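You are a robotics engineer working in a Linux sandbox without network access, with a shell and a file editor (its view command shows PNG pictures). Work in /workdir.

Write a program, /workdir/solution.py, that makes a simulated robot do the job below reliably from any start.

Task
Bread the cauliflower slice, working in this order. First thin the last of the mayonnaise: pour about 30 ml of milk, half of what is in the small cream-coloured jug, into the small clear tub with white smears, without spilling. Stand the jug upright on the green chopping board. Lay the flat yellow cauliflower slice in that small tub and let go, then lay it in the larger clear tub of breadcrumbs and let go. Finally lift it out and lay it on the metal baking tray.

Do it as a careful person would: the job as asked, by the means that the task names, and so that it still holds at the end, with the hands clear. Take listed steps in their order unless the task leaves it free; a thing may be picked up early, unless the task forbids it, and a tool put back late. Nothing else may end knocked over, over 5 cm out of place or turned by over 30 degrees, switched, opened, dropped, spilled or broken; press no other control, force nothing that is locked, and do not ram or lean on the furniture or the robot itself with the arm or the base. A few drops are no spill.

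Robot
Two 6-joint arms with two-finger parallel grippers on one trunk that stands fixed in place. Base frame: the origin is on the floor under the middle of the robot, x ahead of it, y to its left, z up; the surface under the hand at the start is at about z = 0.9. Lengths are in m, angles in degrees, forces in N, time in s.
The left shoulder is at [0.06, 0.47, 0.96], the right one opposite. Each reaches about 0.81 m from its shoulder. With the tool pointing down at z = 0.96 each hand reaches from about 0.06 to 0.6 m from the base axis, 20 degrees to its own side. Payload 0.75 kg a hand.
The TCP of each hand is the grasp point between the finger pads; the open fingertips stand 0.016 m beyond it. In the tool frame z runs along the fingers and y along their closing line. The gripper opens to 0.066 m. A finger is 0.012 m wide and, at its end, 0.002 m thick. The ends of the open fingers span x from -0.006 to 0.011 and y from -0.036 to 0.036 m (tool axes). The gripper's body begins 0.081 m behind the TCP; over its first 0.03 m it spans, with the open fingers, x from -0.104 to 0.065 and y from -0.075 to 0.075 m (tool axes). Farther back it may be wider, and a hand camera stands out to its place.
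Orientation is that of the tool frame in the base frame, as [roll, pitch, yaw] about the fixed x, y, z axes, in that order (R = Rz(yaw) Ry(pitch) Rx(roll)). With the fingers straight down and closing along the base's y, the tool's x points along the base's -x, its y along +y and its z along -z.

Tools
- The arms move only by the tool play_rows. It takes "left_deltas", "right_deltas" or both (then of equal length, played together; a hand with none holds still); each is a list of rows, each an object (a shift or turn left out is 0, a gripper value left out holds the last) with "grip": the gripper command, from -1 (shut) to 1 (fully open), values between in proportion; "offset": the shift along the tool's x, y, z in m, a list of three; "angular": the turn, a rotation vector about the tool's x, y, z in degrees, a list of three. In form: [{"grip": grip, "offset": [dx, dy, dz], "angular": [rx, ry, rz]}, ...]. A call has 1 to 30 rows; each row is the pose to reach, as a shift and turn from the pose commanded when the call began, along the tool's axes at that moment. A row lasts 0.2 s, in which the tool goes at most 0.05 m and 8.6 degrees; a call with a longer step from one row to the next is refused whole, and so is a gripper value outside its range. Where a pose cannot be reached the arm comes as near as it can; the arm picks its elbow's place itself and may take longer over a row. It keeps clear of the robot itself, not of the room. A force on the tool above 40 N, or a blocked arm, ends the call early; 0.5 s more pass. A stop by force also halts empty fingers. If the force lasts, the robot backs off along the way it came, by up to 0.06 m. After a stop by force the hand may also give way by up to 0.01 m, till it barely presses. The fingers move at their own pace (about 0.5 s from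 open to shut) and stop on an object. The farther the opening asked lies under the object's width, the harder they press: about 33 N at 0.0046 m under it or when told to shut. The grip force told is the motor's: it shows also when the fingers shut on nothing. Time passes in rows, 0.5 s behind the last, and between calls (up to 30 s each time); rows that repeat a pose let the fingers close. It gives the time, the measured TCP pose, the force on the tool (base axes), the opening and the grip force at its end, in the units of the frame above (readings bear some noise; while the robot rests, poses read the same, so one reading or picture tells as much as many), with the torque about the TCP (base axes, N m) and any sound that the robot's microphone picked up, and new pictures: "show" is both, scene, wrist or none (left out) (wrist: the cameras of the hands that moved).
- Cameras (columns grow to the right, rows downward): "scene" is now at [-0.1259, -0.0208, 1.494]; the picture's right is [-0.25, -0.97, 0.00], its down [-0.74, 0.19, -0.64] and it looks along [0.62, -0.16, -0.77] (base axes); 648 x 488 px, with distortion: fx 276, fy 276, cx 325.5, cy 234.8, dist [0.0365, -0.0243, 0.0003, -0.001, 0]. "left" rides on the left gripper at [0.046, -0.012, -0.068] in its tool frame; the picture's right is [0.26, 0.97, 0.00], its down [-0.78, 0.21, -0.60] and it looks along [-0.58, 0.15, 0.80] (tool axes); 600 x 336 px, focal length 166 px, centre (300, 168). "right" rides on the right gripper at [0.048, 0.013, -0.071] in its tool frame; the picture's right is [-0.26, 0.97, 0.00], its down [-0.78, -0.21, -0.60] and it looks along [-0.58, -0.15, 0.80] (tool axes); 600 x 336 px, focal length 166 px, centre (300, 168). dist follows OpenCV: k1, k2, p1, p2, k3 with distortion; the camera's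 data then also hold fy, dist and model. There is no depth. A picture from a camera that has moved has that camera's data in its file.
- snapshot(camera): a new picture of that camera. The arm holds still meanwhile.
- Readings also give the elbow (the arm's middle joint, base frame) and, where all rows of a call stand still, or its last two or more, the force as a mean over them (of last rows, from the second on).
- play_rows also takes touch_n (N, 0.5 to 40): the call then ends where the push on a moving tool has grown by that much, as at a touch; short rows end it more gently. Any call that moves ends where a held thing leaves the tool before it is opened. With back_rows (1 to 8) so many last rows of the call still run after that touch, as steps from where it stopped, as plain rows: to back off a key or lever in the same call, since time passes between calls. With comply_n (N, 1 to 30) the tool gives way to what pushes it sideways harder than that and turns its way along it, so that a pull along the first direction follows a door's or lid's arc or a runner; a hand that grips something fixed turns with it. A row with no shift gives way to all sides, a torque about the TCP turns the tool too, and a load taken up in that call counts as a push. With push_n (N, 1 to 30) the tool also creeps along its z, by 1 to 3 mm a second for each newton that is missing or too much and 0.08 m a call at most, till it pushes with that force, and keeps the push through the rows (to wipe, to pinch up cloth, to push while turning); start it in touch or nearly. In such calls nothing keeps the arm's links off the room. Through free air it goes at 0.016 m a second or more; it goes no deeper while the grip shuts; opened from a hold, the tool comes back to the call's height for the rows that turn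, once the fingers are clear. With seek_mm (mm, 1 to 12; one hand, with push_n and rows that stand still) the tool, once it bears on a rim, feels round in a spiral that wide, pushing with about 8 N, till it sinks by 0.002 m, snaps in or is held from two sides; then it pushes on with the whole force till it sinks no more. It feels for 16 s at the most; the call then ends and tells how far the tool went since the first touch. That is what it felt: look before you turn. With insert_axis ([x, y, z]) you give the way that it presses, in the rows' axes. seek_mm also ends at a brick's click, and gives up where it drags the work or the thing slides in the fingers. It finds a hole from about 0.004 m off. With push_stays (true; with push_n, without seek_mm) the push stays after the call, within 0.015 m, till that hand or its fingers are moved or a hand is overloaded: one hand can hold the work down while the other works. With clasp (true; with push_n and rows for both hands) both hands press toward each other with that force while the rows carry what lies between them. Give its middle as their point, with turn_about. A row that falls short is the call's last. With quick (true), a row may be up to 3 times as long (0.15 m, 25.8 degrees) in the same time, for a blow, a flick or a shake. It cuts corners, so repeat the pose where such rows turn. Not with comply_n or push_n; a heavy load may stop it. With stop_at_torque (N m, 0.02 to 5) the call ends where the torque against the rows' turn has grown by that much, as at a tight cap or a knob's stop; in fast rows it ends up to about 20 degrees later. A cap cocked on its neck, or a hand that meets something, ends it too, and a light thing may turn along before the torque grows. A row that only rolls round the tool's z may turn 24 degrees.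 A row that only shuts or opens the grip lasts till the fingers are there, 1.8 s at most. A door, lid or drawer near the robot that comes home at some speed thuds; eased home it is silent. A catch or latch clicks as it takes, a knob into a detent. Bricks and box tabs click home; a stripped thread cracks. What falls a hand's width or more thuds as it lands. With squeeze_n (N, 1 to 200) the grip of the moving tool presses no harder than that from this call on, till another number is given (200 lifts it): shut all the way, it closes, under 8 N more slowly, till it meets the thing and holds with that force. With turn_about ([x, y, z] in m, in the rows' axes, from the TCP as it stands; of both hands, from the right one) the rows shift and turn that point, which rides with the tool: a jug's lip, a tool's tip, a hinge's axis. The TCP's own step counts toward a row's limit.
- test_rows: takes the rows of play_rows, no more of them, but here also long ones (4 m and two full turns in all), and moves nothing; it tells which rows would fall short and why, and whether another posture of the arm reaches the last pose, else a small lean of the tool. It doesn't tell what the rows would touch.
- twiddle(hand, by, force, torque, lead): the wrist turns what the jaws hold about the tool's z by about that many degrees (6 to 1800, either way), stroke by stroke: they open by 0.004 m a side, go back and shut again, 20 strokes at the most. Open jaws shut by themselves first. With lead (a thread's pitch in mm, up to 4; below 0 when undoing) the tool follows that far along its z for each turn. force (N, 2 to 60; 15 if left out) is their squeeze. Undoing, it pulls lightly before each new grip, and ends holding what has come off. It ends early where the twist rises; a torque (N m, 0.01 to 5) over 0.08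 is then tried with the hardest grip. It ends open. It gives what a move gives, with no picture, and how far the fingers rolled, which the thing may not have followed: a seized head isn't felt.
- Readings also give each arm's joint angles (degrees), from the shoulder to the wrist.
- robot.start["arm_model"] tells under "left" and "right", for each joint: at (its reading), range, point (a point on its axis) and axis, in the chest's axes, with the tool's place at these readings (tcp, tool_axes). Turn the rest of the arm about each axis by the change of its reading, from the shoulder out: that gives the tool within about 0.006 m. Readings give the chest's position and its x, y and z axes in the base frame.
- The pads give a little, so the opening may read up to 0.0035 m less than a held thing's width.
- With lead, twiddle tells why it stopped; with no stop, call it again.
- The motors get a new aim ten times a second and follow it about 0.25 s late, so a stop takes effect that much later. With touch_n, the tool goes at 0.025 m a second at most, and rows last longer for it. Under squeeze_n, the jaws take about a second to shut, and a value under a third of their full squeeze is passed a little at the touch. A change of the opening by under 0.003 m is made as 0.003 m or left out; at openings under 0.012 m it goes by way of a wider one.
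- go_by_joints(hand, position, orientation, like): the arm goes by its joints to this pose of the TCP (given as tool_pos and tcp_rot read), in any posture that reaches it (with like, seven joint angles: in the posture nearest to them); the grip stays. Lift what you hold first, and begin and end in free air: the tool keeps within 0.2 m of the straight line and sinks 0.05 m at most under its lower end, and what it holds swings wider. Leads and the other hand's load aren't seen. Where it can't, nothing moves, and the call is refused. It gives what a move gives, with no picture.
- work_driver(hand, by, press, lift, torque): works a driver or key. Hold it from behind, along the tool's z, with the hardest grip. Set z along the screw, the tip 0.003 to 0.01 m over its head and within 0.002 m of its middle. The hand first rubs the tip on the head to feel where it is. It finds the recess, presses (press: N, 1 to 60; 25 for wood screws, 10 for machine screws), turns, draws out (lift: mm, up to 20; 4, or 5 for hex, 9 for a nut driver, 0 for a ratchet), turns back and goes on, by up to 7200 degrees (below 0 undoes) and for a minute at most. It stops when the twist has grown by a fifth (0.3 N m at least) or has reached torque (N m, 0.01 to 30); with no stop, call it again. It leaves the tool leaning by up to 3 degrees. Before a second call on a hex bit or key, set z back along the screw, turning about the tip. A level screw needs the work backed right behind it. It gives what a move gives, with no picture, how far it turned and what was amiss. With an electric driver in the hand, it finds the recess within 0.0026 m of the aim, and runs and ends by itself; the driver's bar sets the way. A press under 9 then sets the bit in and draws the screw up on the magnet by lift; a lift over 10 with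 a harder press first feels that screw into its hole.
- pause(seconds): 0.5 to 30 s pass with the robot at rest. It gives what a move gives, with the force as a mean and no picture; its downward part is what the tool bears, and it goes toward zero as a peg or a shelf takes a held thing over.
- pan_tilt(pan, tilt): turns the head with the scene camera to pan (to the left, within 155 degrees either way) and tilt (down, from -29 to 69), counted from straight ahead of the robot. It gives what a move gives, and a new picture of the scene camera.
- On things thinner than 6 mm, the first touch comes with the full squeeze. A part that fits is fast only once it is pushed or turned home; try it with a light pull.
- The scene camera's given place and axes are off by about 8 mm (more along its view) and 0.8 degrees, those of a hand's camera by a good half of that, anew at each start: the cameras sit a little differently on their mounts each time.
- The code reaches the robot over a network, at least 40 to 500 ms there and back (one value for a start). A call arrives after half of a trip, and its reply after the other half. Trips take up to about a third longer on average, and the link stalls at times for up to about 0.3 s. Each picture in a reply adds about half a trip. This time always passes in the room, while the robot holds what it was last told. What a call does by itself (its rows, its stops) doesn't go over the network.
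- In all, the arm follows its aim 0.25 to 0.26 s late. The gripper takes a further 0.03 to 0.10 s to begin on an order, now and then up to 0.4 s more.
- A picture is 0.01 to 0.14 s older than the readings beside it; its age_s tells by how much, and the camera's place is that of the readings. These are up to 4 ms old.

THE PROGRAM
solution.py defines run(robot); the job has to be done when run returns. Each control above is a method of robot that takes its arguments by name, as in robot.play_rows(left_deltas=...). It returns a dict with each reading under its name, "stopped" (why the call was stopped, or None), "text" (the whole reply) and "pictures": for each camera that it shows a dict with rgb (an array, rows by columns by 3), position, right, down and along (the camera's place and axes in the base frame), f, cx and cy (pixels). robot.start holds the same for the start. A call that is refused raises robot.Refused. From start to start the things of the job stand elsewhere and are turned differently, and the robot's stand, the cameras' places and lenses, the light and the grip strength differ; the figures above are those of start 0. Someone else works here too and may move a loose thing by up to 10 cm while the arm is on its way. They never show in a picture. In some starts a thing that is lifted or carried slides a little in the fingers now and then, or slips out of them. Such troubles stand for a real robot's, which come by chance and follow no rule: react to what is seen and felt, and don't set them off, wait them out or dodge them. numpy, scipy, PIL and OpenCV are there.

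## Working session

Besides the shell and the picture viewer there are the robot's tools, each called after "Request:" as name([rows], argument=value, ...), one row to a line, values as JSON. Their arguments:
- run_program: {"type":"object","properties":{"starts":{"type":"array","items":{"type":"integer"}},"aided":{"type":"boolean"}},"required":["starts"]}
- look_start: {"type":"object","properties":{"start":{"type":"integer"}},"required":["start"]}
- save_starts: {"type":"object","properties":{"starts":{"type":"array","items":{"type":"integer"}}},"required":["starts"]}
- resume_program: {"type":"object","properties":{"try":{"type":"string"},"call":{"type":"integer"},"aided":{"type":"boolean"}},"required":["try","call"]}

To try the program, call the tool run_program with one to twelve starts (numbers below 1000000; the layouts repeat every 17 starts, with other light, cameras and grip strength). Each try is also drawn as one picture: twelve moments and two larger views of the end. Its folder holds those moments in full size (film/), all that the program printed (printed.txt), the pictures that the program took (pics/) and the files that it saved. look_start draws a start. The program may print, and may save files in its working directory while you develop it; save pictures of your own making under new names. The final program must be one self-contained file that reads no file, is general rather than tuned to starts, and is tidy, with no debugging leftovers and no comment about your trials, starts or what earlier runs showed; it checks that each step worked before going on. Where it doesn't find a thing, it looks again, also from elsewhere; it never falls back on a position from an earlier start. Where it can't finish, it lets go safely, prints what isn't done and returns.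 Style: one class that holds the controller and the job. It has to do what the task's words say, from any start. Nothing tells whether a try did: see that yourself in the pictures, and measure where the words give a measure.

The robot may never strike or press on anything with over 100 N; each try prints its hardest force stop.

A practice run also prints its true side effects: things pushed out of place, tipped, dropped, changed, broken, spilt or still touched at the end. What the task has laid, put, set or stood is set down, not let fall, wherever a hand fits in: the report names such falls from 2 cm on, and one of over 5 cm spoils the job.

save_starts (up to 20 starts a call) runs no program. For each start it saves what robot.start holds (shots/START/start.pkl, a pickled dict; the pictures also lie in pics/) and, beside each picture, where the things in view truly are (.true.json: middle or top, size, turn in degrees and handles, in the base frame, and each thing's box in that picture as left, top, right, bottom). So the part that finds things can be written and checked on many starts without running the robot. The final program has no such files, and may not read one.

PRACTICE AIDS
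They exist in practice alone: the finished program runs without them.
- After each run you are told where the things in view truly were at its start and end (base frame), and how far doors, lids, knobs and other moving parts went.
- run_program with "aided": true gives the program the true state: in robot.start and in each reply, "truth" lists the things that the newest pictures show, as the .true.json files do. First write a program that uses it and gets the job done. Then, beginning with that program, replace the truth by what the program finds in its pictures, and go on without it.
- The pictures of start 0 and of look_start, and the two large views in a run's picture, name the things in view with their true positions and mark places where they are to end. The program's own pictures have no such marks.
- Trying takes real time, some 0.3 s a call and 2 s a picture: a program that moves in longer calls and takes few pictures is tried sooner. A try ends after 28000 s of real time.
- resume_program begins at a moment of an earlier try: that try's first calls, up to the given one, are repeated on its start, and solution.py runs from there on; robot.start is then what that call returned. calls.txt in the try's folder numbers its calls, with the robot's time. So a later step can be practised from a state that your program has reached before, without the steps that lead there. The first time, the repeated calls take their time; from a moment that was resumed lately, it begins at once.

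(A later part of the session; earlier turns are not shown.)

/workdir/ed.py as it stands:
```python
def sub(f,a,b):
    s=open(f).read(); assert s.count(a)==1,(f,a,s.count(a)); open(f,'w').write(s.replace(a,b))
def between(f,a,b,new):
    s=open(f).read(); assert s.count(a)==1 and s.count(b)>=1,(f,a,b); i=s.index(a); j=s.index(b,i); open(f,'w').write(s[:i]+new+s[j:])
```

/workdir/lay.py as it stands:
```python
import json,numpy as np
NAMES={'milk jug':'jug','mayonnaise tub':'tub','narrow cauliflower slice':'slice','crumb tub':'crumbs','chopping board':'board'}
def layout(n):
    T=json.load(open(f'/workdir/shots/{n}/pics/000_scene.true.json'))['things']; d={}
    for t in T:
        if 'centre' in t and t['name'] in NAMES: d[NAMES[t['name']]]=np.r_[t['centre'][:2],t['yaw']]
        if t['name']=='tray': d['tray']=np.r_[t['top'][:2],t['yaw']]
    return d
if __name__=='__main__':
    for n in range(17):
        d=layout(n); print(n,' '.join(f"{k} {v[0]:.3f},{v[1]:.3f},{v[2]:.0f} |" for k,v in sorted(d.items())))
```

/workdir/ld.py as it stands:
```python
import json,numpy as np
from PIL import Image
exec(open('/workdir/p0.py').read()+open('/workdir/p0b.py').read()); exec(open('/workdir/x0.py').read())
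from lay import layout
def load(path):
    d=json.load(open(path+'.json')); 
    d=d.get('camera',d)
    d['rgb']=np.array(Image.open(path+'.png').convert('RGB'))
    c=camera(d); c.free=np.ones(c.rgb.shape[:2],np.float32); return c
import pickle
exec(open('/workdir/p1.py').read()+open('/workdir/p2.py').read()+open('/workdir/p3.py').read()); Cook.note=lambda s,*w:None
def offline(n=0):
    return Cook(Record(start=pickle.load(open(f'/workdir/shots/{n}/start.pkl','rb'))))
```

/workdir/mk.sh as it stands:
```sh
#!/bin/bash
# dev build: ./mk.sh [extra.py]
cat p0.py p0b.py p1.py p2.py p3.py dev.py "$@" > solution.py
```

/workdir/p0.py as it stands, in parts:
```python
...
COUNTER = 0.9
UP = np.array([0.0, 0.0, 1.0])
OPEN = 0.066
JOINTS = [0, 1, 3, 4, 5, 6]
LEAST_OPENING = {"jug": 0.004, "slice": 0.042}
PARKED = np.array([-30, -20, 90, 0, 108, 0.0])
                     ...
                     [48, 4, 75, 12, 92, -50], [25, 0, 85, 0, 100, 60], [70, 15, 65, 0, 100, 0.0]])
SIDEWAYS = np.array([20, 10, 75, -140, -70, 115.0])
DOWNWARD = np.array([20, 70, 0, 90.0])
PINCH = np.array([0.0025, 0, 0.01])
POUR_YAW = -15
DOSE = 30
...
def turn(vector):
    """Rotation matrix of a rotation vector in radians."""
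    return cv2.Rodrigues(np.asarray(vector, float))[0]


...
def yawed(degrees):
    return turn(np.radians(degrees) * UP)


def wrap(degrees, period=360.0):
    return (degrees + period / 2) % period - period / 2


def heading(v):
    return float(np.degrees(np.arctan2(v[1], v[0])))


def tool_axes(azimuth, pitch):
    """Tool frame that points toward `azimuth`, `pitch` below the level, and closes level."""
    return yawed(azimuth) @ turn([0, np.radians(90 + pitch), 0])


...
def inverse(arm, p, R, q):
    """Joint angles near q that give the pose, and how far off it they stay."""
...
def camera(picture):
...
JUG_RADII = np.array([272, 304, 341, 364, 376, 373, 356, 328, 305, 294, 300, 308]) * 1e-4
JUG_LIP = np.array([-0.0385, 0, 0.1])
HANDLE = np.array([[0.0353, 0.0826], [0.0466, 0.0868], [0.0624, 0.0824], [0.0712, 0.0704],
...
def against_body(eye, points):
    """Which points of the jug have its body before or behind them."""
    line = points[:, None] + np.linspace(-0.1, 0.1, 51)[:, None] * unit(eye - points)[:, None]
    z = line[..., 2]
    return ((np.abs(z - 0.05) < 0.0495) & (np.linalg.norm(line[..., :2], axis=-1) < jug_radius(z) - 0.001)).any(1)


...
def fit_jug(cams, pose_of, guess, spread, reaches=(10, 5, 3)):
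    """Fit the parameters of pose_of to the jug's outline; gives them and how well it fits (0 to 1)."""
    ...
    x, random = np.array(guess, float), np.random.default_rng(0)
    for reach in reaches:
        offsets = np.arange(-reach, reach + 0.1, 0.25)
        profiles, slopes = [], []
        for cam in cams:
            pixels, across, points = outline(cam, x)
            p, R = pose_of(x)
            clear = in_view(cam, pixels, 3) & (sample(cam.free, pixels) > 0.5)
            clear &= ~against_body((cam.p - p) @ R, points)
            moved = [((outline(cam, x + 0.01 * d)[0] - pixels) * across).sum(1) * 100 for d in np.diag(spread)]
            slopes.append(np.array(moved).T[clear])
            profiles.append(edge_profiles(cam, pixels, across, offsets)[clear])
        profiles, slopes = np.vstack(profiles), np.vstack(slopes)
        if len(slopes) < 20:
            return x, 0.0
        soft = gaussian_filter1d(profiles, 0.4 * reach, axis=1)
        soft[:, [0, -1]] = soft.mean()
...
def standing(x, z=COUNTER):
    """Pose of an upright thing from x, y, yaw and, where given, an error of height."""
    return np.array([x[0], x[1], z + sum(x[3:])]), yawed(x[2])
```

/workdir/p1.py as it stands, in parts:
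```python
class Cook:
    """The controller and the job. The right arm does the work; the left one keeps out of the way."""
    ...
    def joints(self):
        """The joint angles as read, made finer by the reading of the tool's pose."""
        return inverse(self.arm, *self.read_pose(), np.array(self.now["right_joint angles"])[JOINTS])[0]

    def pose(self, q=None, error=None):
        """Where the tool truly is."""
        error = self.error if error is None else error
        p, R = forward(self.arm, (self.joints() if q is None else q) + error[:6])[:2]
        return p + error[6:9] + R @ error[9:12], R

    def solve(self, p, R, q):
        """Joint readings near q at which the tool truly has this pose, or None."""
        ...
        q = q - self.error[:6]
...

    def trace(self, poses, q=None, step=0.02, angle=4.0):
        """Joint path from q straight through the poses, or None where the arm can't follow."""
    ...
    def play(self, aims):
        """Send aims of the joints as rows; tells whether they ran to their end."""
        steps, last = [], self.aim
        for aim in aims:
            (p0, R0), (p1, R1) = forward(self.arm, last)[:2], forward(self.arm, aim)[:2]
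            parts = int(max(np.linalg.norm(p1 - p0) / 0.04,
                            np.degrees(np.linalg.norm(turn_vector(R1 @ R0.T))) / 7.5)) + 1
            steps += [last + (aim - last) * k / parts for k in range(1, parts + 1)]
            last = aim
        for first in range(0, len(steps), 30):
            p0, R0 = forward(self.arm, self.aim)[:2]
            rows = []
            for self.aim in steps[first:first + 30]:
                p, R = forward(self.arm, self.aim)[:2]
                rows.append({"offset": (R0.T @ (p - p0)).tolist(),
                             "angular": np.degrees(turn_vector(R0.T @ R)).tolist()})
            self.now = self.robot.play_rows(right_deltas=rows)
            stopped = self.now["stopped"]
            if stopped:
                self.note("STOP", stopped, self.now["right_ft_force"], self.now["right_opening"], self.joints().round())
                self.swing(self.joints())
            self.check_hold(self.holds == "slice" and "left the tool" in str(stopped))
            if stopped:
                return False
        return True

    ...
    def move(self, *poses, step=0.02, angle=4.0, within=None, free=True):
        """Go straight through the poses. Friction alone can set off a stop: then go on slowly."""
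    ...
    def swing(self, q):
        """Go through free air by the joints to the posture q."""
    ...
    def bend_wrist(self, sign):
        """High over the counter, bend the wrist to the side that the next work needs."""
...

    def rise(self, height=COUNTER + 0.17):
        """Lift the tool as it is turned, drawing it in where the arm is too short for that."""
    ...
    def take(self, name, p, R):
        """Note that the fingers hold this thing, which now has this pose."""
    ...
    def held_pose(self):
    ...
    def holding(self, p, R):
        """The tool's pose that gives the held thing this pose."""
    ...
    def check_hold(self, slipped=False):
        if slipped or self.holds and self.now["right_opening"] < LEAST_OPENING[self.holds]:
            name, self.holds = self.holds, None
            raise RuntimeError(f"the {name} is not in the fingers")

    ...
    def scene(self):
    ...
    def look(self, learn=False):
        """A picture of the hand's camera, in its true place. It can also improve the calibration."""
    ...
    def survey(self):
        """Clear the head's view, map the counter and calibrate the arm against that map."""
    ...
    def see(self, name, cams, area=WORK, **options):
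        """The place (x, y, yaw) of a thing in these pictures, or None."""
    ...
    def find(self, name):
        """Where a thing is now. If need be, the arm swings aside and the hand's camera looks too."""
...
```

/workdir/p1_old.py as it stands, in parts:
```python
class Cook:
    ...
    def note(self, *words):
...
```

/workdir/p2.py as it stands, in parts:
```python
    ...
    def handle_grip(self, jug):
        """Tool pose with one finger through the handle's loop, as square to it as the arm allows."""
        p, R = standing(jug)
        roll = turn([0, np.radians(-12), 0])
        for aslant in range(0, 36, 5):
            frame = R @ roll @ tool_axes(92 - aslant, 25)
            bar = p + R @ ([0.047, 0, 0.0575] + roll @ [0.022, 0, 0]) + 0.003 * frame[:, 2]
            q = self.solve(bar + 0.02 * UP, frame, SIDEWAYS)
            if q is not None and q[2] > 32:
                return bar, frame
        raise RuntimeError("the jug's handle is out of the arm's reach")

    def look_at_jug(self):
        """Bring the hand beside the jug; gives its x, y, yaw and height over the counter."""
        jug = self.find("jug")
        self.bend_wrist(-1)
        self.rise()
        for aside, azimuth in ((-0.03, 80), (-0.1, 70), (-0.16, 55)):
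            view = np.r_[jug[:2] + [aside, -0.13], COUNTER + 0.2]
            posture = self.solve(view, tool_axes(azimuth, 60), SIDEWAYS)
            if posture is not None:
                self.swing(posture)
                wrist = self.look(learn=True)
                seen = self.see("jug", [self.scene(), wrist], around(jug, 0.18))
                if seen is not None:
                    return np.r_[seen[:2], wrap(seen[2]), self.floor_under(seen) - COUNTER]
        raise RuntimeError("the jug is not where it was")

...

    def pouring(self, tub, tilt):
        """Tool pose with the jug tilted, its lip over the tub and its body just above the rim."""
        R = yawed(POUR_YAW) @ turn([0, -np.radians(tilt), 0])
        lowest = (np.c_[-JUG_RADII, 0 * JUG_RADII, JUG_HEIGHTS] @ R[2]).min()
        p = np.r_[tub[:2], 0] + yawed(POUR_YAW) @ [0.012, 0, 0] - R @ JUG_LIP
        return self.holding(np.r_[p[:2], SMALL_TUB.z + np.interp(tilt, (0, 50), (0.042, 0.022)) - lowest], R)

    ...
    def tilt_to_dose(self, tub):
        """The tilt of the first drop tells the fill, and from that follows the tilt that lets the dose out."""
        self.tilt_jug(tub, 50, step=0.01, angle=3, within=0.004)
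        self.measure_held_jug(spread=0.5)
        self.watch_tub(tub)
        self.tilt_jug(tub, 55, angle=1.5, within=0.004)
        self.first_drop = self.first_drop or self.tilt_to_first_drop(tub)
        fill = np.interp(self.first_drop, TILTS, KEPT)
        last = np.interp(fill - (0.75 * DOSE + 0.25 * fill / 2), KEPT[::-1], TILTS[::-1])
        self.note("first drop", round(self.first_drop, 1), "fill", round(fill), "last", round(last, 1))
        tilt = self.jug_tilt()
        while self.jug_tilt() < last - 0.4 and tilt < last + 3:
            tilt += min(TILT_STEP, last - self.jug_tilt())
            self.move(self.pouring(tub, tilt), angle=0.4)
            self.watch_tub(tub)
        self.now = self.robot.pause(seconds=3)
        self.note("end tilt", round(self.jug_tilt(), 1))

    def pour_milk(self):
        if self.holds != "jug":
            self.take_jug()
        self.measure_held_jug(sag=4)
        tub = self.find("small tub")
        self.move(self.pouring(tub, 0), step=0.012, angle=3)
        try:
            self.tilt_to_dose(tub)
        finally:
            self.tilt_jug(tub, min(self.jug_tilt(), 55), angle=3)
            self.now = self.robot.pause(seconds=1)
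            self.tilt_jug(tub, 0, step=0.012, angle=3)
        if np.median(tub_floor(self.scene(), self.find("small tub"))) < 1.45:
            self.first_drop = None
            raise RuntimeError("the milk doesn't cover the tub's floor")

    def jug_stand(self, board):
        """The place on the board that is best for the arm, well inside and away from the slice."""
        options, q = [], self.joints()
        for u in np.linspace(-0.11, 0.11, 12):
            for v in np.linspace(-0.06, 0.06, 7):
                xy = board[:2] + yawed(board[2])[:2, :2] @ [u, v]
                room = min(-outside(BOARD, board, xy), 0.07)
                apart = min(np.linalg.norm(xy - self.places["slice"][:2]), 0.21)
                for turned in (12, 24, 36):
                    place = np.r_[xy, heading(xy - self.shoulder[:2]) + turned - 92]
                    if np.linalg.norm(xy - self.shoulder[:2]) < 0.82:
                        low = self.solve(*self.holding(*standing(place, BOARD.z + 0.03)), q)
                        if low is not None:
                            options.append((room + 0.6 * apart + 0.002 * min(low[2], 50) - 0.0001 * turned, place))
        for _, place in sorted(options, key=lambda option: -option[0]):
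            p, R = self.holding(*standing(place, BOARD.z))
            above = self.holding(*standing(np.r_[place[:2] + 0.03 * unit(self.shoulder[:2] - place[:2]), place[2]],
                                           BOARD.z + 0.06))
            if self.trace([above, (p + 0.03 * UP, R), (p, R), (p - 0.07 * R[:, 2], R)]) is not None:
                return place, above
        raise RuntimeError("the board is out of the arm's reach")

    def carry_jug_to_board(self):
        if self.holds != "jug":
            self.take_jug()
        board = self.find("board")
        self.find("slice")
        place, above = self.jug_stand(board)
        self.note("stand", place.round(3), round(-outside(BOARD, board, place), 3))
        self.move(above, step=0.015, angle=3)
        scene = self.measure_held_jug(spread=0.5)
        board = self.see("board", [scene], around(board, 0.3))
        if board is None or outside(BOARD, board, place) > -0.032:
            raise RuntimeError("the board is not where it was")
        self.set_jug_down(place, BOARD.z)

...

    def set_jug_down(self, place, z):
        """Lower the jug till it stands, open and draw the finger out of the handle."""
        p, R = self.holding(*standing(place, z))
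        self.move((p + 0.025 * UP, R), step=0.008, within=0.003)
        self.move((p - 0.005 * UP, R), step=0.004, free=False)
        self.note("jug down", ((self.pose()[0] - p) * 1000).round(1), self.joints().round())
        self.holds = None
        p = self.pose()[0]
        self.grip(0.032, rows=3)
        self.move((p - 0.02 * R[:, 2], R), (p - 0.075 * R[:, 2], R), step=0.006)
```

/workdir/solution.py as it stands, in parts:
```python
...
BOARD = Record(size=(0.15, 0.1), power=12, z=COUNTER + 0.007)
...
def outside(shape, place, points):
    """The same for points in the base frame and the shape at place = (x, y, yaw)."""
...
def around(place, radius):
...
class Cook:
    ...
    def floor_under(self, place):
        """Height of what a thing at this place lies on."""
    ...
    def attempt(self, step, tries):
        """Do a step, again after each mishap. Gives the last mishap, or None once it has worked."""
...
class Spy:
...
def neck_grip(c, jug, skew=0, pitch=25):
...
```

View /workdir/v/s024.png

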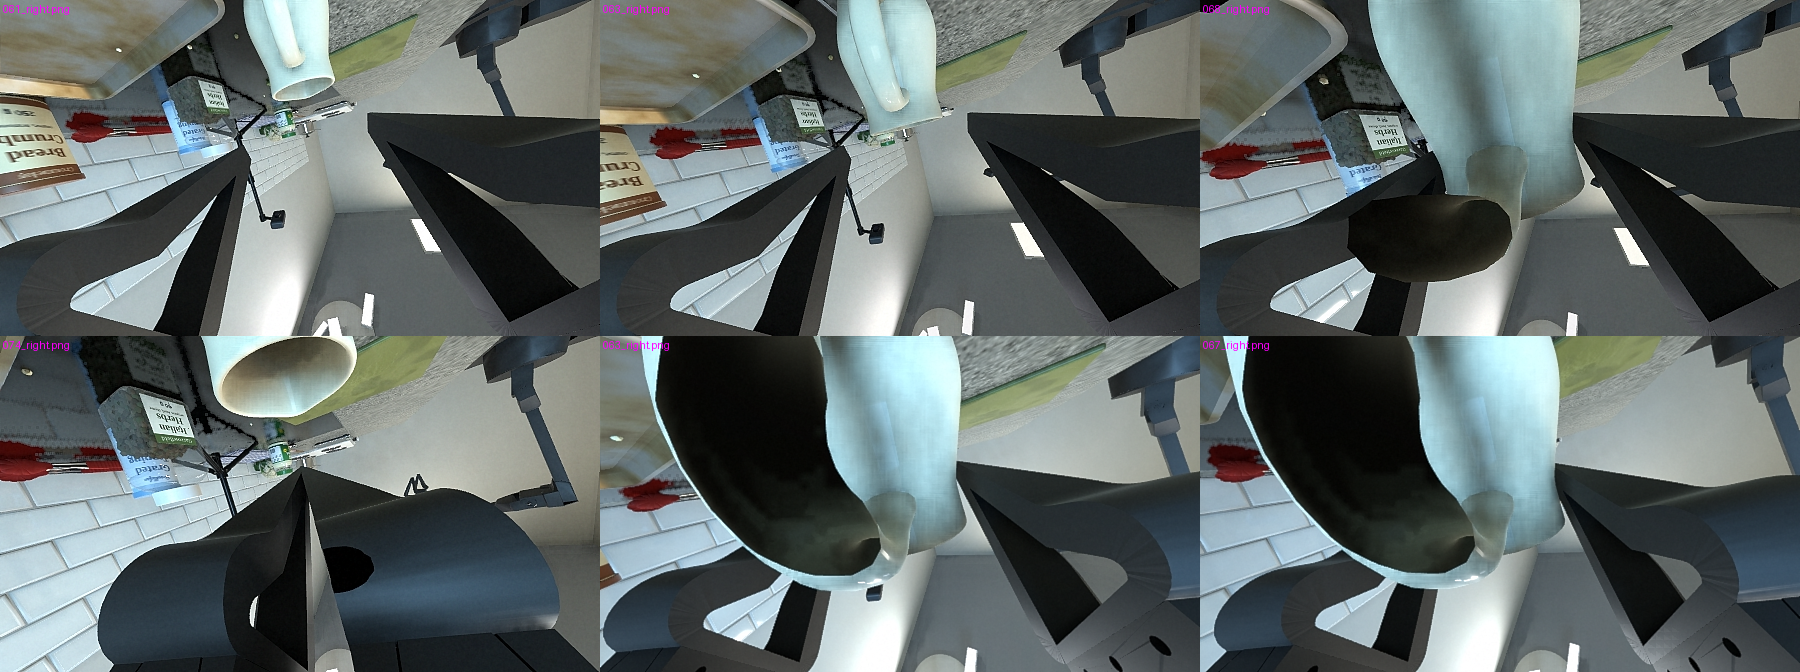

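```bash
cd /workdir && cat > k3.py <<'E'
from ld import *
from lay import layout
np.set_printoptions(suppress=True,linewidth=200,precision=3)
c=Cook.__new__(Cook); vars(c).update(pickle.load(open('runs/021_start43/state1.pkl','rb'))); c.error=c.error*0
def grip(jug,pitch):
    p, R = standing(jug)
    roll = turn([0, np.radians(-12), 0])
    for aslant in range(0, 36, 5):
        frame = R @ roll @ tool_axes(92 - aslant, pitch)
        bar = p + R @ ([0.047, 0, 0.0575] + roll @ [0.022, 0, 0]) + 0.003 * frame[:, 2]
        q = c.solve(bar + 0.02 * UP, frame, SIDEWAYS)
        if q is not None and q[2] > 32: return bar, frame, aslant
for x,y in [(0.498,-0.04),(0.498,-0.19),(0.548,-0.04),(0.548,-0.09),(0.548,-0.14)]:
  out=[]
  for pitch in (25,20,17,14):
    jug=np.array([x,y,0,0]); p,R,a=grip(jug,pitch); q=c.solve(p,R,SIDEWAYS)
    c.held=(R.T@(standing(jug)[0]-p),R.T@standing(jug)[1])
    path=c.trace([c.holding(*standing([x,y,Y],COUNTER+0.02)) for Y in np.linspace(0,-85,9)],q,0.005,0.5)
    out.append((pitch,a,None if path is None else round(path[:,4].max())))
  print(x,y,out)
E
python3 k3.py; cat > k4.py <<'E'
from ld import *
from lay import layout
np.set_printoptions(suppress=True,linewidth=200,precision=3)
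c=Cook.__new__(Cook); vars(c).update(pickle.load(open('runs/021_start43/state1.pkl','rb'))); c.error=c.error*0
def neck(jug):
    R = tool_axes(jug[2] + 166, 25)
    return standing(jug)[0] + 0.083 * UP - R @ [0.0025, 0, 0.003], R
import sys
for n in range(17):
    L=layout(n); jug=np.r_[L['jug'][:2]-[0.02,0],-85]
    p,R=neck(jug); q=c.solve(p,R,np.array([20,10,75,60,60,-100.])); c.held=(R.T@(standing(jug)[0]-p),R.T@standing(jug)[1])
    s=f"{n} neck {q.round()}"
    for POUR_YAW in (-70,-90):
        path=c.trace([(p+0.07*UP,R)]+[c.pouring(L['tub'],t) for t in (0,15,30,45,60,75,88)],q)
        s+=f" | {POUR_YAW} "+('None' if path is None else f"{path.min(0).round()[1:]} {path.max(0).round()[1:]}")
    print(s)
E
python3 k4.py
```

```text
0.498 -0.04 [(25, 0, -4), (20, 0, -13), (17, 0, -17), (14, 0, -22)]
0.498 -0.19 [(25, 0, -13), (20, 0, -21), (17, 0, -26), (14, 0, -31)]
0.548 -0.04 [(25, 5, None), (20, 5, -9), (17, 5, -14), (14, 5, -19)]
0.548 -0.09 [(25, 0, -4), (20, 0, -12), (17, 0, -17), (14, 0, -22)]
0.548 -0.14 [(25, 0, -7), (20, 0, -15), (17, 0, -20), (14, 0, -25)]
0 neck [ 31.  30.  83.  77.  45. -98.] | -70 None | -90 None
1 neck [  26.   26.   90.   78.   49. -104.] | -70 None | -90 None
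2 neck [  20.   23.   95.   78.   54. -108.] | -70 None | -90 None
3 neck [ 31.  30.  83.  77.  45. -98.] | -70 [  -5.   71.  -21.   46. -125.] [ 29. 112.  74. 119. -84.] | -90 [  -5.   71.  -21.   46. -125.] [ 29. 112.  74. 119. -84.]
4 neck [ 31.  30.  83.  77.  45. -98.] | -70 None | -90 None
5 neck [  18.   31.   81.   74.   57. -102.] | -70 None | -90 None
6 neck [  14.   21.   99.   77.   59. -111.] | -70 None | -90 None
7 neck [  18.   31.   81.   74.   57. -102.] | -70 None | -90 None
8 neck [ 23.  35.  76.  73.  53. -97.] | -70 None | -90 None
9 neck [  20.   23.   95.   78.   54. -108.] | -70 None | -90 None
10 neck [  26.   26.   90.   78.   49. -104.] | -70 None | -90 None
11 neck [ 31.  30.  83.  77.  45. -98.] | -70 None | -90 None
12 neck [  20.   23.   95.   78.   54. -108.] | -70 None | -90 None
13 neck [ 31.  30.  83.  77.  45. -98.] | -70 None | -90 None
14 neck [ 31.  30.  83.  77.  45. -98.] | -70 None | -90 None
15 neck [ 31.  30.  83.  77.  45. -98.] | -70 None | -90 None
16 neck [  26.   26.   90.   78.   49. -104.] | -70 None | -90 None
```

```bash
cd /workdir && cat > k5.py <<'E'
exec(open('k4.py').read().split('import sys')[0])
for n in (0,3,6,8,10,13,2):
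    L=layout(n); jug=np.r_[L['jug'][:2]-[0.02,0],-85]
    p,R=neck(jug); q=c.solve(p,R,np.array([20,10,75,60,60,-100.])); c.held=(R.T@(standing(jug)[0]-p),R.T@standing(jug)[1])
    print(n,'dist',np.linalg.norm(L['tub'][:2]-c.shoulder[:2]).round(3),'radial',round(heading(L['tub'][:2]-c.shoulder[:2])))
    for POUR_YAW in (-30,-50,-70,-90,-120,-150):
        s=''
        for t in (0,50,70,80,88):
            P=c.pouring(L['tub'],t); qq,miss=inverse(c.arm,*P,np.array([20,20,75,20,90,-60.]))
            s+=f" {t}:{qq.round().astype(int)[1:]}{'' if miss<1e-3 else '!%.3f'%miss}"
        print('   ',POUR_YAW,s, P[0])
E
python3 k5.py
```

```text
0 dist 0.469 radial 40
    -30  0:[ 62  10  69 126 -92]!0.035 50:[  30   53   19   98 -127] 70:[  17   76    4   73 -126] 80:[  13   86   -5   62 -120] 88:[  10   93  -15   54 -113] [ 0.446 -0.177  1.001]
    -50  0:[ 62  10  69 126 -92]!0.035 50:[  30   53   19   98 -127] 70:[  17   76    4   73 -126] 80:[  13   86   -5   62 -120] 88:[  10   93  -15   54 -113] [ 0.446 -0.177  1.001]
    -70  0:[ 62  10  69 126 -92]!0.035 50:[  30   53   19   98 -127] 70:[  17   76    4   73 -126] 80:[  13   86   -5   62 -120] 88:[  10   93  -15   54 -113] [ 0.446 -0.177  1.001]
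    -90  0:[ 62  10  69 126 -92]!0.035 50:[  30   53   19   98 -127] 70:[  17   76    4   73 -126] 80:[  13   86   -5   62 -120] 88:[  10   93  -15   54 -113] [ 0.446 -0.177  1.001]
    -120  0:[ 62  10  69 126 -92]!0.035 50:[  30   53   19   98 -127] 70:[  17   76    4   73 -126] 80:[  13   86   -5   62 -120] 88:[  10   93  -15   54 -113] [ 0.446 -0.177  1.001]
    -150  0:[ 62  10  69 126 -92]!0.035 50:[  30   53   19   98 -127] 70:[  17   76    4   73 -126] 80:[  13   86   -5   62 -120] 88:[  10   93  -15   54 -113] [ 0.446 -0.177  1.001]
3 dist 0.379 radial 51
    -30  0:[  28   71   55  119 -117] 50:[   7   88   19   85 -124] 70:[  -1  101    2   67 -115] 80:[  -4  107  -10   59 -106] 88:[ -5 112 -21  55 -97] [ 0.327 -0.184  1.001]
    -50  0:[  28   71   55  119 -117] 50:[   7   88   19   85 -124] 70:[  -1  101    2   67 -115] 80:[  -4  107  -10   59 -106] 88:[ -5 112 -21  55 -97] [ 0.327 -0.184  1.001]
    -70  0:[  28   71   55  119 -117] 50:[   7   88   19   85 -124] 70:[  -1  101    2   67 -115] 80:[  -4  107  -10   59 -106] 88:[ -5 112 -21  55 -97] [ 0.327 -0.184  1.001]
    -90  0:[  28   71   55  119 -117] 50:[   7   88   19   85 -124] 70:[  -1  101    2   67 -115] 80:[  -4  107  -10   59 -106] 88:[ -5 112 -21  55 -97] [ 0.327 -0.184  1.001]
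    -120  0:[  28   71   55  119 -117] 50:[   7   88   19   85 -124] 70:[  -1  101    2   67 -115] 80:[  -4  107  -10   59 -106] 88:[ -5 112 -21  55 -97] [ 0.327 -0.184  1.001]
    -150  0:[  28   71   55  119 -117] 50:[   7   88   19   85 -124] 70:[  -1  101    2   67 -115] 80:[  -4  107  -10   59 -106] 88:[ -5 112 -21  55 -97] [ 0.327 -0.184  1.001]
6 dist 0.341 radial 31
    -30  0:[  32   64   48  126 -126]!0.031 50:[   6   89   18   91 -142] 70:[  -5  106    7   68 -139] 80:[ -10  114   -1   56 -133] 88:[ -14  120  -11   48 -124] [ 0.379 -0.302  1.001]
    -50  0:[  32   64   48  126 -126]!0.031 50:[   6   89   18   91 -142] 70:[  -5  106    7   68 -139] 80:[ -10  114   -1   56 -133] 88:[ -14  120  -11   48 -124] [ 0.379 -0.302  1.001]
    -70  0:[  32   64   48  126 -126]!0.031 50:[   6   89   18   91 -142] 70:[  -5  106    7   68 -139] 80:[ -10  114   -1   56 -133] 88:[ -14  120  -11   48 -124] [ 0.379 -0.302  1.001]
    -90  0:[  32   64   48  126 -126]!0.031 50:[   6   89   18   91 -142] 70:[  -5  106    7   68 -139] 80:[ -10  114   -1   56 -133] 88:[ -14  120  -11   48 -124] [ 0.379 -0.302  1.001]
    -120  0:[  32   64   48  126 -126]!0.031 50:[   6   89   18   91 -142] 70:[  -5  106    7   68 -139] 80:[ -10  114   -1   56 -133] 88:[ -14  120  -11   48 -124] [ 0.379 -0.302  1.001]
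    -150  0:[  32   64   48  126 -126]!0.031 50:[   6   89   18   91 -142] 70:[  -5  106    7   68 -139] 80:[ -10  114   -1   56 -133] 88:[ -14  120  -11   48 -124] [ 0.379 -0.302  1.001]
8 dist 0.502 radial 30
    -30  0:[ 66   4  65 126 -97]!0.080 50:[  62    2   23  126 -125]!0.005 70:[  26   62    6   79 -136] 80:[  20   75   -1   65 -133] 88:[  16   84   -9   54 -128] [ 0.522 -0.228  1.001]
    -50  0:[ 66   4  65 126 -97]!0.080 50:[  62    2   23  126 -125]!0.005 70:[  26   62    6   79 -136] 80:[  20   75   -1   65 -133] 88:[  16   84   -9   54 -128] [ 0.522 -0.228  1.001]
    -70  0:[ 66   4  65 126 -97]!0.080 50:[  62    2   23  126 -125]!0.005 70:[  26   62    6   79 -136] 80:[  20   75   -1   65 -133] 88:[  16   84   -9   54 -128] [ 0.522 -0.228  1.001]
    -90  0:[ 66   4  65 126 -97]!0.080 50:[  62    2   23  126 -125]!0.005 70:[  26   62    6   79 -136] 80:[  20   75   -1   65 -133] 88:[  16   84   -9   54 -128] [ 0.522 -0.228  1.001]
    -120  0:[ 66   4  65 126 -97]!0.080 50:[  62    2   23  126 -125]!0.005 70:[  26   62    6   79 -136] 80:[  20   75   -1   65 -133] 88:[  16   84   -9   54 -128] [ 0.522 -0.228  1.001]
    -150  0:[ 66   4  65 126 -97]!0.080 50:[  62    2   23  126 -125]!0.005 70:[  26   62    6   79 -136] 80:[  20   75   -1   65 -133] 88:[  16   84   -9   54 -128] [ 0.522 -0.228  1.001]
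10 dist 0.349 radial 44
    -30  0:[  26   73   51  123 -122] 50:[   4   92   19   86 -132] 70:[  -6  106    4   66 -124] 80:[  -9  113   -7   57 -115] 88:[ -12  118  -18   52 -105] [ 0.339 -0.236  1.001]
    -50  0:[  26   73   51  123 -122] 50:[   4   92   19   86 -132] 70:[  -6  106    4   66 -124] 80:[  -9  113   -7   57 -115] 88:[ -12  118  -18   52 -105] [ 0.339 -0.236  1.001]
    -70  0:[  26   73   51  123 -122] 50:[   4   92   19   86 -132] 70:[  -6  106    4   66 -124] 80:[  -9  113   -7   57 -115] 88:[ -12  118  -18   52 -105] [ 0.339 -0.236  1.001]
    -90  0:[  26   73   51  123 -122] 50:[   4   92   19   86 -132] 70:[  -6  106    4   66 -124] 80:[  -9  113   -7   57 -115] 88:[ -12  118  -18   52 -105] [ 0.339 -0.236  1.001]
    -120  0:[  26   73   51  123 -122] 50:[   4   92   19   86 -132] 70:[  -6  106    4   66 -124] 80:[  -9  113   -7   57 -115] 88:[ -12  118  -18   52 -105] [ 0.339 -0.236  1.001]
    -150  0:[  26   73   51  123 -122] 50:[   4   92   19   86 -132] 70:[  -6  106    4   66 -124] 80:[  -9  113   -7   57 -115] 88:[ -12  118  -18   52 -105] [ 0.339 -0.236  1.001]
13 dist 0.449 radial 40
    -30  0:[ 55  22  69 126 -96]!0.048 50:[  25   61   19   95 -129] 70:[  13   82    4   72 -126] 80:[   9   91   -5   61 -120] 88:[   6   97  -15   53 -113] [ 0.431 -0.189  1.001]
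    -50  0:[ 55  22  69 126 -96]!0.048 50:[  25   61   19   95 -129] 70:[  13   82    4   72 -126] 80:[   9   91   -5   61 -120] 88:[   6   97  -15   53 -113] [ 0.431 -0.189  1.001]
    -70  0:[ 55  22  69 126 -96]!0.048 50:[  25   61   19   95 -129] 70:[  13   82    4   72 -126] 80:[   9   91   -5   61 -120] 88:[   6   97  -15   53 -113] [ 0.431 -0.189  1.001]
    -90  0:[ 55  22  69 126 -96]!0.048 50:[  25   61   19   95 -129] 70:[  13   82    4   72 -126] 80:[   9   91   -5   61 -120] 88:[   6   97  -15   53 -113] [ 0.431 -0.189  1.001]
    -120  0:[ 55  22  69 126 -96]!0.048 50:[  25   61   19   95 -129] 70:[  13   82    4   72 -126] 80:[   9   91   -5   61 -120] 88:[   6   97  -15   53 -113] [ 0.431 -0.189  1.001]
    -150  0:[ 55  22  69 126 -96]!0.048 50:[  25   61   19   95 -129] 70:[  13   82    4   72 -126] 80:[   9   91   -5   61 -120] 88:[   6   97  -15   53 -113] [ 0.431 -0.189  1.001]
2 dist 0.412 radial 29
    -30  0:[ 55  22  70 126 -99]!0.091 50:[  21   68   18   96 -140] 70:[   8   90    7   71 -139] 80:[   3   99   -1   58 -134] 88:[  -1  107   -9   49 -127] [ 0.446 -0.277  1.001]
    -50  0:[ 55  22  70 126 -99]!0.091 50:[  21   68   18   96 -140] 70:[   8   90    7   71 -139] 80:[   3   99   -1   58 -134] 88:[  -1  107   -9   49 -127] [ 0.446 -0.277  1.001]
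    -70  0:[ 55  22  70 126 -99]!0.091 50:[  21   68   18   96 -140] 70:[   8   90    7   71 -139] 80:[   3   99   -1   58 -134] 88:[  -1  107   -9   49 -127] [ 0.446 -0.277  1.001]
    -90  0:[ 55  22  70 126 -99]!0.091 50:[  21   68   18   96 -140] 70:[   8   90    7   71 -139] 80:[   3   99   -1   58 -134] 88:[  -1  107   -9   49 -127] [ 0.446 -0.277  1.001]
    -120  0:[ 55  22  70 126 -99]!0.091 50:[  21   68   18   96 -140] 70:[   8   90    7   71 -139] 80:[   3   99   -1   58 -134] 88:[  -1  107   -9   49 -127] [ 0.446 -0.277  1.001]
    -150  0:[ 55  22  70 126 -99]!0.091 50:[  21   68   18   96 -140] 70:[   8   90    7   71 -139] 80:[   3   99   -1   58 -134] 88:[  -1  107   -9   49 -127] [ 0.446 -0.277  1.001]
```

```bash
cd /workdir && cat > k5.py <<'E'
exec(open('k4.py').read().split('import sys')[0]); import ld
for n in (0,3,6,8):
    L=layout(n); jug=np.r_[L['jug'][:2]-[0.02,0],-85]
    p,R=neck(jug); q=c.solve(p,R,np.array([20,10,75,60,60,-100.])); c.held=(R.T@(standing(jug)[0]-p),R.T@standing(jug)[1])
    print(n,'dist',np.linalg.norm(L['tub'][:2]-c.shoulder[:2]).round(3),'radial',round(heading(L['tub'][:2]-c.shoulder[:2])))
    for ld.POUR_YAW in (-55,-70,-90):
        s=''
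        for t in (0,50,70,88):
            P=c.pouring(L['tub'],t); qq,miss=inverse(c.arm,*P,np.array([20,20,75,20,90,-60.]))
            s+=f" {t}:{qq.round().astype(int)[1:]}{'' if miss<1e-3 else '!%.3f'%miss}"
        print('   ',ld.POUR_YAW,s)
E
python3 k5.py
```

```text
0 dist 0.469 radial 40
    -55  0:[  22   80   63   94 -105] 50:[ 13  79  16  77 -92] 70:[ 13  83  -6  72 -81] 88:[ 15  85 -27  73 -68]
    -70  0:[  11   97   67   79 -105] 50:[  8  86  12  71 -76] 70:[ 12  83 -10  74 -63] 88:[ 19  80 -27  82 -55]
    -90  0:[  -3  115   73   57 -101] 50:[  3  92   5  66 -51] 70:[ 13  83 -13  79 -41] 88:[ 24  73 -25  93 -38]
3 dist 0.379 radial 51
    -55  0:[   1  110   64   88 -112] 50:[ -7 104  15  70 -85] 70:[ -4 105  -9  69 -68] 88:[  1 104 -28  75 -54]
    -70  0:[ -10  122   69   75 -108] 50:[-11 109  10  66 -66] 70:[ -4 105 -12  72 -50] 88:[  5 100 -26  82 -41]
    -90  0:[-25 136  74  53 -98] 50:[-15 112   1  64 -38] 70:[ -3 103 -14  77 -28] 88:[  9  94 -23  91 -24]
6 dist 0.341 radial 31
    -55  0:[   9  100   57  104 -119] 50:[  -7  104   18   77 -108] 70:[-10 111  -4  66 -92] 88:[ -9 116 -27  64 -72]
    -70  0:[  -1  112   61   94 -116] 50:[-12 110  16  72 -92] 70:[-11 112  -8  68 -74] 88:[ -6 113 -28  72 -57]
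    -90  0:[ -16  128   67   79 -110] 50:[-18 115  10  67 -68] 70:[-11 112 -12  72 -50] 88:[ -2 108 -26  81 -39]
8 dist 0.502 radial 30
    -55  0:[ 38  54  64 105 -99] 50:[  24   62   17   85 -100] 70:[ 20  71  -4  75 -92] 88:[ 20  78 -25  70 -80]
    -70  0:[  24   77   65   89 -102] 50:[ 18  72  15  78 -85] 70:[ 19  73  -8  76 -75] 88:[ 23  73 -27  79 -66]
    -90  0:[   9   99   70   67 -101] 50:[ 12  81   9  70 -63] 70:[ 19  73 -11  79 -53] 88:[ 28  65 -26  91 -49]
```

```bash
cd /workdir && for f in p0 p0b p1 p2 p3; do cp $f.py ${f}_v2.py; done && cat > e1.py <<'E'
from ed import *
between('p2.py','    def look_at_jug(self):','    def pouring(self, tub, tilt):','''    def neck_grip(self, jug):
        """Tool pose across the jug's neck from behind, with the handle beside the hand's camera."""
        R = tool_axes(jug[2] + 166, 25)
        return standing(jug)[0] + JUG_NECK - R @ [0.0025, 0, 0.003], R

    def look_at_jug(self, jug, posture):
        """Bring the hand beside the jug; gives its x, y, yaw and height over the counter."""
        self.bend_wrist(np.sign(posture[4]))
        self.rise()
        for aside, azimuth in ((-0.03, 80), (-0.1, 70), (-0.16, 55)):
            q = self.solve(np.r_[jug[:2] + [aside, -0.13], COUNTER + 0.2], tool_axes(azimuth, 60), posture)
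            if q is not None:
                self.swing(q)
                wrist = self.look(learn=True)
                seen = self.see("jug", [self.scene(), wrist], around(jug, 0.18))
                if seen is not None:
                    return np.r_[seen[:2], wrap(seen[2]), self.floor_under(seen) - COUNTER]
        raise RuntimeError("the jug is not where it was")

    def close_in(self, jug, grip, part):
        """Measure the jug from nearer and nearer, then grip it in the pose that `grip` gives."""
        for back, spread in ((0.11, [0.008, 0.008, 5, 0.003]), (0.075, [0.005, 0.005, 2, 0.003])):
            p, R = grip(jug)
            self.move((p - back * R[:, 2] + 0.6 * (back - 0.075) * UP, R), step=0.012)
            jug, fit = fit_jug([self.look()], standing, jug, np.array(spread))
            self.note("jug", jug.round(4), round(fit, 2))
            if fit < 0.58:
                raise RuntimeError("the jug is not where it was")
        p, R = grip(jug)
        self.move((p - 0.043 * R[:, 2], R), step=0.008, within=0.0015)
        self.move((p, R), step=0.006, within=0.0015)
        self.note("at", ((self.pose()[0] - p) @ R * 1000).round(1), self.joints().round())
        opening = self.grip(0, rows=4, squeeze_n=200)
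        self.note("grip", opening)
        if not OPENINGS[part][0] < opening < OPENINGS[part][1]:
            raise RuntimeError(f"the fingers missed the {part}")
        self.places["jug"] = jug[:3]
        self.take(part, *standing(jug))
        return jug

    def turn_jug(self, jug):
        """Turn the jug by its handle, barely off the counter, till the handle points toward the hand."""
        self.grip(OPEN)
        jug = self.look_at_jug(jug, BENT_UP)
        self.grip(0.032)
        jug = self.close_in(jug, self.handle_grip, "handle")
        try:
            p, lean = standing(jug)[0] + 0.02 * UP, turn([np.radians(6), 0, 0])
            self.move(*[self.holding(p, yawed(yaw) @ lean) for yaw in np.linspace(jug[2], JUG_YAW, 9)],
                      step=0.005, angle=1.2)
        finally:
            jug[2] = heading(self.held_pose()[1][:, 0])
            self.set_jug_down(jug[:3], standing(jug)[0][2], 0.032)
        return jug

    def take_jug(self):
        """Lift the jug by its neck: held so, it hangs upright, and it lands upright if it slips."""
        jug = self.find("jug")
        q = self.solve(*self.neck_grip(jug), BENT_DOWN)
        if q is None or q[2] < 35 or q[4] < 12:
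            jug = self.turn_jug(jug)
        self.grip(OPEN)
        self.close_in(self.look_at_jug(jug, BENT_DOWN), self.neck_grip, "jug")
        p, R = self.pose()
        self.move((p + 0.075 * UP, R), step=0.008)

    def measure_held_jug(self):
        """Find how the jug lies in the fingers."""
        p, R = self.held_pose()

        def pose_of(x):
            frame = R @ turn(np.radians(x[3:]))
            return p + R @ (JUG_NECK + x[:3]) - frame @ JUG_NECK, frame

        cams = [self.look(), self.scene()]
        for wider in (1, 2, 4):
            x, fit = fit_jug(cams, pose_of, np.zeros(6), wider * np.array([0.003, 0.0015, 0.004, 1.5, 4, 3]),
                             (16, 8, 4, 3))
            self.note("held", np.round(x[:3] * 1000, 1), np.round(x[3:], 1), round(fit, 2))
            if fit > 0.5:
                break
        return cams[1]

''')
sub('p2.py','self.measure_held_jug(spread=0.5)\n        self.watch','self.measure_held_jug()\n        self.watch')
sub('p2.py','self.measure_held_jug(sag=4)','self.measure_held_jug()')
sub('p2.py','scene = self.measure_held_jug(spread=0.5)','scene = self.measure_held_jug()')
sub('p2.py','q = self.solve(bar + 0.02 * UP, frame, SIDEWAYS)','q = self.solve(bar + 0.02 * UP, frame, BENT_UP)')
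sub('p2.py','''                for turned in (12, 24, 36):
                    place = np.r_[xy, heading(xy - self.shoulder[:2]) + turned - 92]''','''                for turned in (12, 24):
                    place = np.r_[xy, heading(xy - self.shoulder[:2]) + turned - 166]''')
sub('p2.py','''    def set_jug_down(self, place, z):
        """Lower the jug till it stands, open and draw the finger out of the handle."""''','''    def set_jug_down(self, place, z, opening=OPEN):
        """Lower the jug till it stands, open and draw the fingers back."""''')
sub('p2.py','''        self.move((p + 0.025 * UP, R), step=0.008, within=0.003)
        self.move((p - 0.005''','''        self.move((p + 0.02 * UP, R), step=0.008, within=0.003)
        self.move((p - 0.004''')
sub('p2.py','self.grip(0.032, rows=3)','self.grip(opening, rows=3)')
sub('p0.py','LEAST_OPENING = {"jug": 0.004, "slice": 0.042}','OPENINGS = {"handle": (0.004, 0.018), "jug": (0.052, 0.063), "slice": (0.042, 0.064)}')
sub('p0.py','SIDEWAYS = np.array([20, 10, 75, -140, -70, 115.0])','BENT_UP = np.array([20, 10, 75, -140, -70, 115.0])\nBENT_DOWN = np.array([20, 10, 75, 50, 65, -90.0])')
sub('p0.py','POUR_YAW = -15','JUG_YAW = -83\nPOUR_YAW = -65')
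sub('p0.py','JUG_LIP = ','JUG_NECK = np.array([0, 0, 0.083])\nJUG_LIP = ')
sub('p0.py','''            clear &= ~against_body((cam.p - p) @ R, points)''','''            eye = (cam.p - p) @ R
            clear &= ~against_body(eye, points) & (np.linalg.norm(points - eye, axis=1) > 0.045)''')
sub('p1.py','''        if slipped or self.holds and self.now["right_opening"] < LEAST_OPENING[self.holds]:''','''        if self.holds and (slipped or self.now["right_opening"] < OPENINGS[self.holds][0]):''')
sub('p1.py','self.check_hold(self.holds == "slice" and "left the tool" in str(stopped))','self.check_hold("left the tool" in str(stopped))')
E
python3 e1.py && cat > x12.py <<'E'

def run(robot):
    c=Cook(Spy(robot)); c.survey(); c.note("==== STEP", 1)
    print(c.attempt(c.pour_milk,3)); c.note("==== STEP", 2)
    print(c.attempt(c.stand_jug,3)); c.note("==== STEP", 3)
E
./mk.sh x12.py; python3 -m pyflakes solution.py 2>/dev/null | head; cat > k6.py <<'E'
from ld import *
from lay import layout
np.set_printoptions(suppress=True,linewidth=200,precision=3)
c=Cook.__new__(Cook); vars(c).update(pickle.load(open('runs/021_start43/state1.pkl','rb'))); c.error=c.error*0
for n in range(17):
    L=layout(n); jug=np.r_[L['jug'][:2]-[0.02,0],JUG_YAW]; L.setdefault('board',np.array([0.488,0.159,2]))
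    p,R=c.neck_grip(jug); q=c.solve(p,R,BENT_DOWN); c.held=(R.T@(standing(jug)[0]-p),R.T@standing(jug)[1])
    views=[c.solve(np.r_[jug[:2] + [aside, -0.13], COUNTER + 0.2], tool_axes(azimuth, 60), BENT_DOWN) for aside, azimuth in ((-0.03, 80), (-0.1, 70), (-0.16, 55))]
    v=[x for x in views if x is not None][0]
    ok=c.trace([(p-0.11*R[:,2]+0.021*UP,R),(p,R)],v) is not None
    path=c.trace([(p+0.075*UP,R)]+[c.pouring(L['tub'],t) for t in (0,15,30,45,60,75,88,60,30,0)],q)
    c.joints=lambda:path[-1]; c.places['slice']=L['slice']
    try:
        place,above=c.jug_stand(L['board']); pp=c.trace([above,c.holding(*standing(place,BOARD.z))])
        print(n,v.round(),ok,path[:,2].min().round(),place,round(-outside(BOARD,L['board'],place),3),pp[-1].round(),pp[:,4].min().round())
    except RuntimeError as e: print(n,e)
E
python3 k6.py
```

```text
0 [ 27.  17.  65.  24.  80. -53.] True 73.0 [  0.315   0.211 -84.552] 0.08 [ 65.  45.  55.  43.  21. -48.] 21.0
1 [ 21.  12.  72.  26.  80. -60.] True 81.0 [  0.378   0.167 -90.555] 0.087 [ 59.  41.  62.  50.  19. -55.] 19.0
2 [ 15.   9.  76.  27.  82. -66.] True 87.0 [  0.395   0.175 -91.439] 0.1 [ 59.  45.  55.  44.  21. -49.] 21.0
3 [ 27.  17.  65.  24.  80. -53.] True 73.0 [  0.256   0.236 -79.517] 0.057 [ 71.  47.  52.  41.  22. -46.] 22.0
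4 [ 27.  17.  65.  24.  80. -53.] True 73.0 [  0.364   0.194 -88.602] 0.087 [ 61.  46.  53.  42.  22. -47.] 22.0
5 [ 13.  20.  61.  27.  87. -65.] True 72.0 [  0.433   0.13  -95.861] 0.087 [ 54.  40.  64.  52.  19. -58.] 19.0
6 [  8.   7.  79.  29.  85. -73.] True 91.0 [  0.404   0.067 -96.643] 0.087 [ 53.  26.  88.  84.  15. -91.] 15.0
7 [ 13.  20.  61.  27.  87. -65.] True 72.0 [  0.337   0.201 -86.437] 0.057 [ 64.  45.  56.  44.  21. -49.] 21.0
8 [ 19.  23.  55.  26.  86. -59.] True 65.0 [  0.391   0.182 -90.949] 0.087 [ 59.  46.  53.  41.  22. -46.] 22.0
9 [ 15.   9.  76.  27.  82. -66.] True 87.0 [  0.419   0.117 -95.506] 0.087 [ 54.  36.  71.  61.  17. -67.] 17.0
10 [ 21.  12.  72.  26.  80. -60.] True 81.0 [  0.416   0.165 -93.311] 0.1 [ 57.  45.  55.  43.  21. -48.] 21.0
11 [ 27.  17.  65.  24.  80. -53.] True 73.0 [  0.316   0.221 -84.324] 0.087 [ 66.  48.  50.  39.  23. -44.] 23.0
12 [ 15.   9.  76.  27.  82. -66.] True 87.0 [  0.421   0.145 -94.401] 0.08 [ 56.  42.  61.  49.  19. -54.] 19.0
13 [ 27.  17.  65.  24.  80. -53.] True 73.0 [  0.272   0.243 -80.599] 0.057 [ 70.  50.  46.  36.  25. -41.] 25.0
14 [ 27.  17.  65.  24.  80. -53.] True 73.0 [  0.4     0.182 -91.578] 0.087 [ 59.  47.  51.  40.  23. -45.] 23.0
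15 [ 27.  17.  65.  24.  80. -53.] True 73.0 [  0.284   0.237 -81.572] 0.042 [ 69.  49.  47.  37.  24. -42.] 24.0
16 [ 21.  12.  72.  26.  80. -60.] True 81.0 [  0.394   0.178 -91.298] 0.08 [ 59.  45.  54.  42.  22. -47.] 22.0
```

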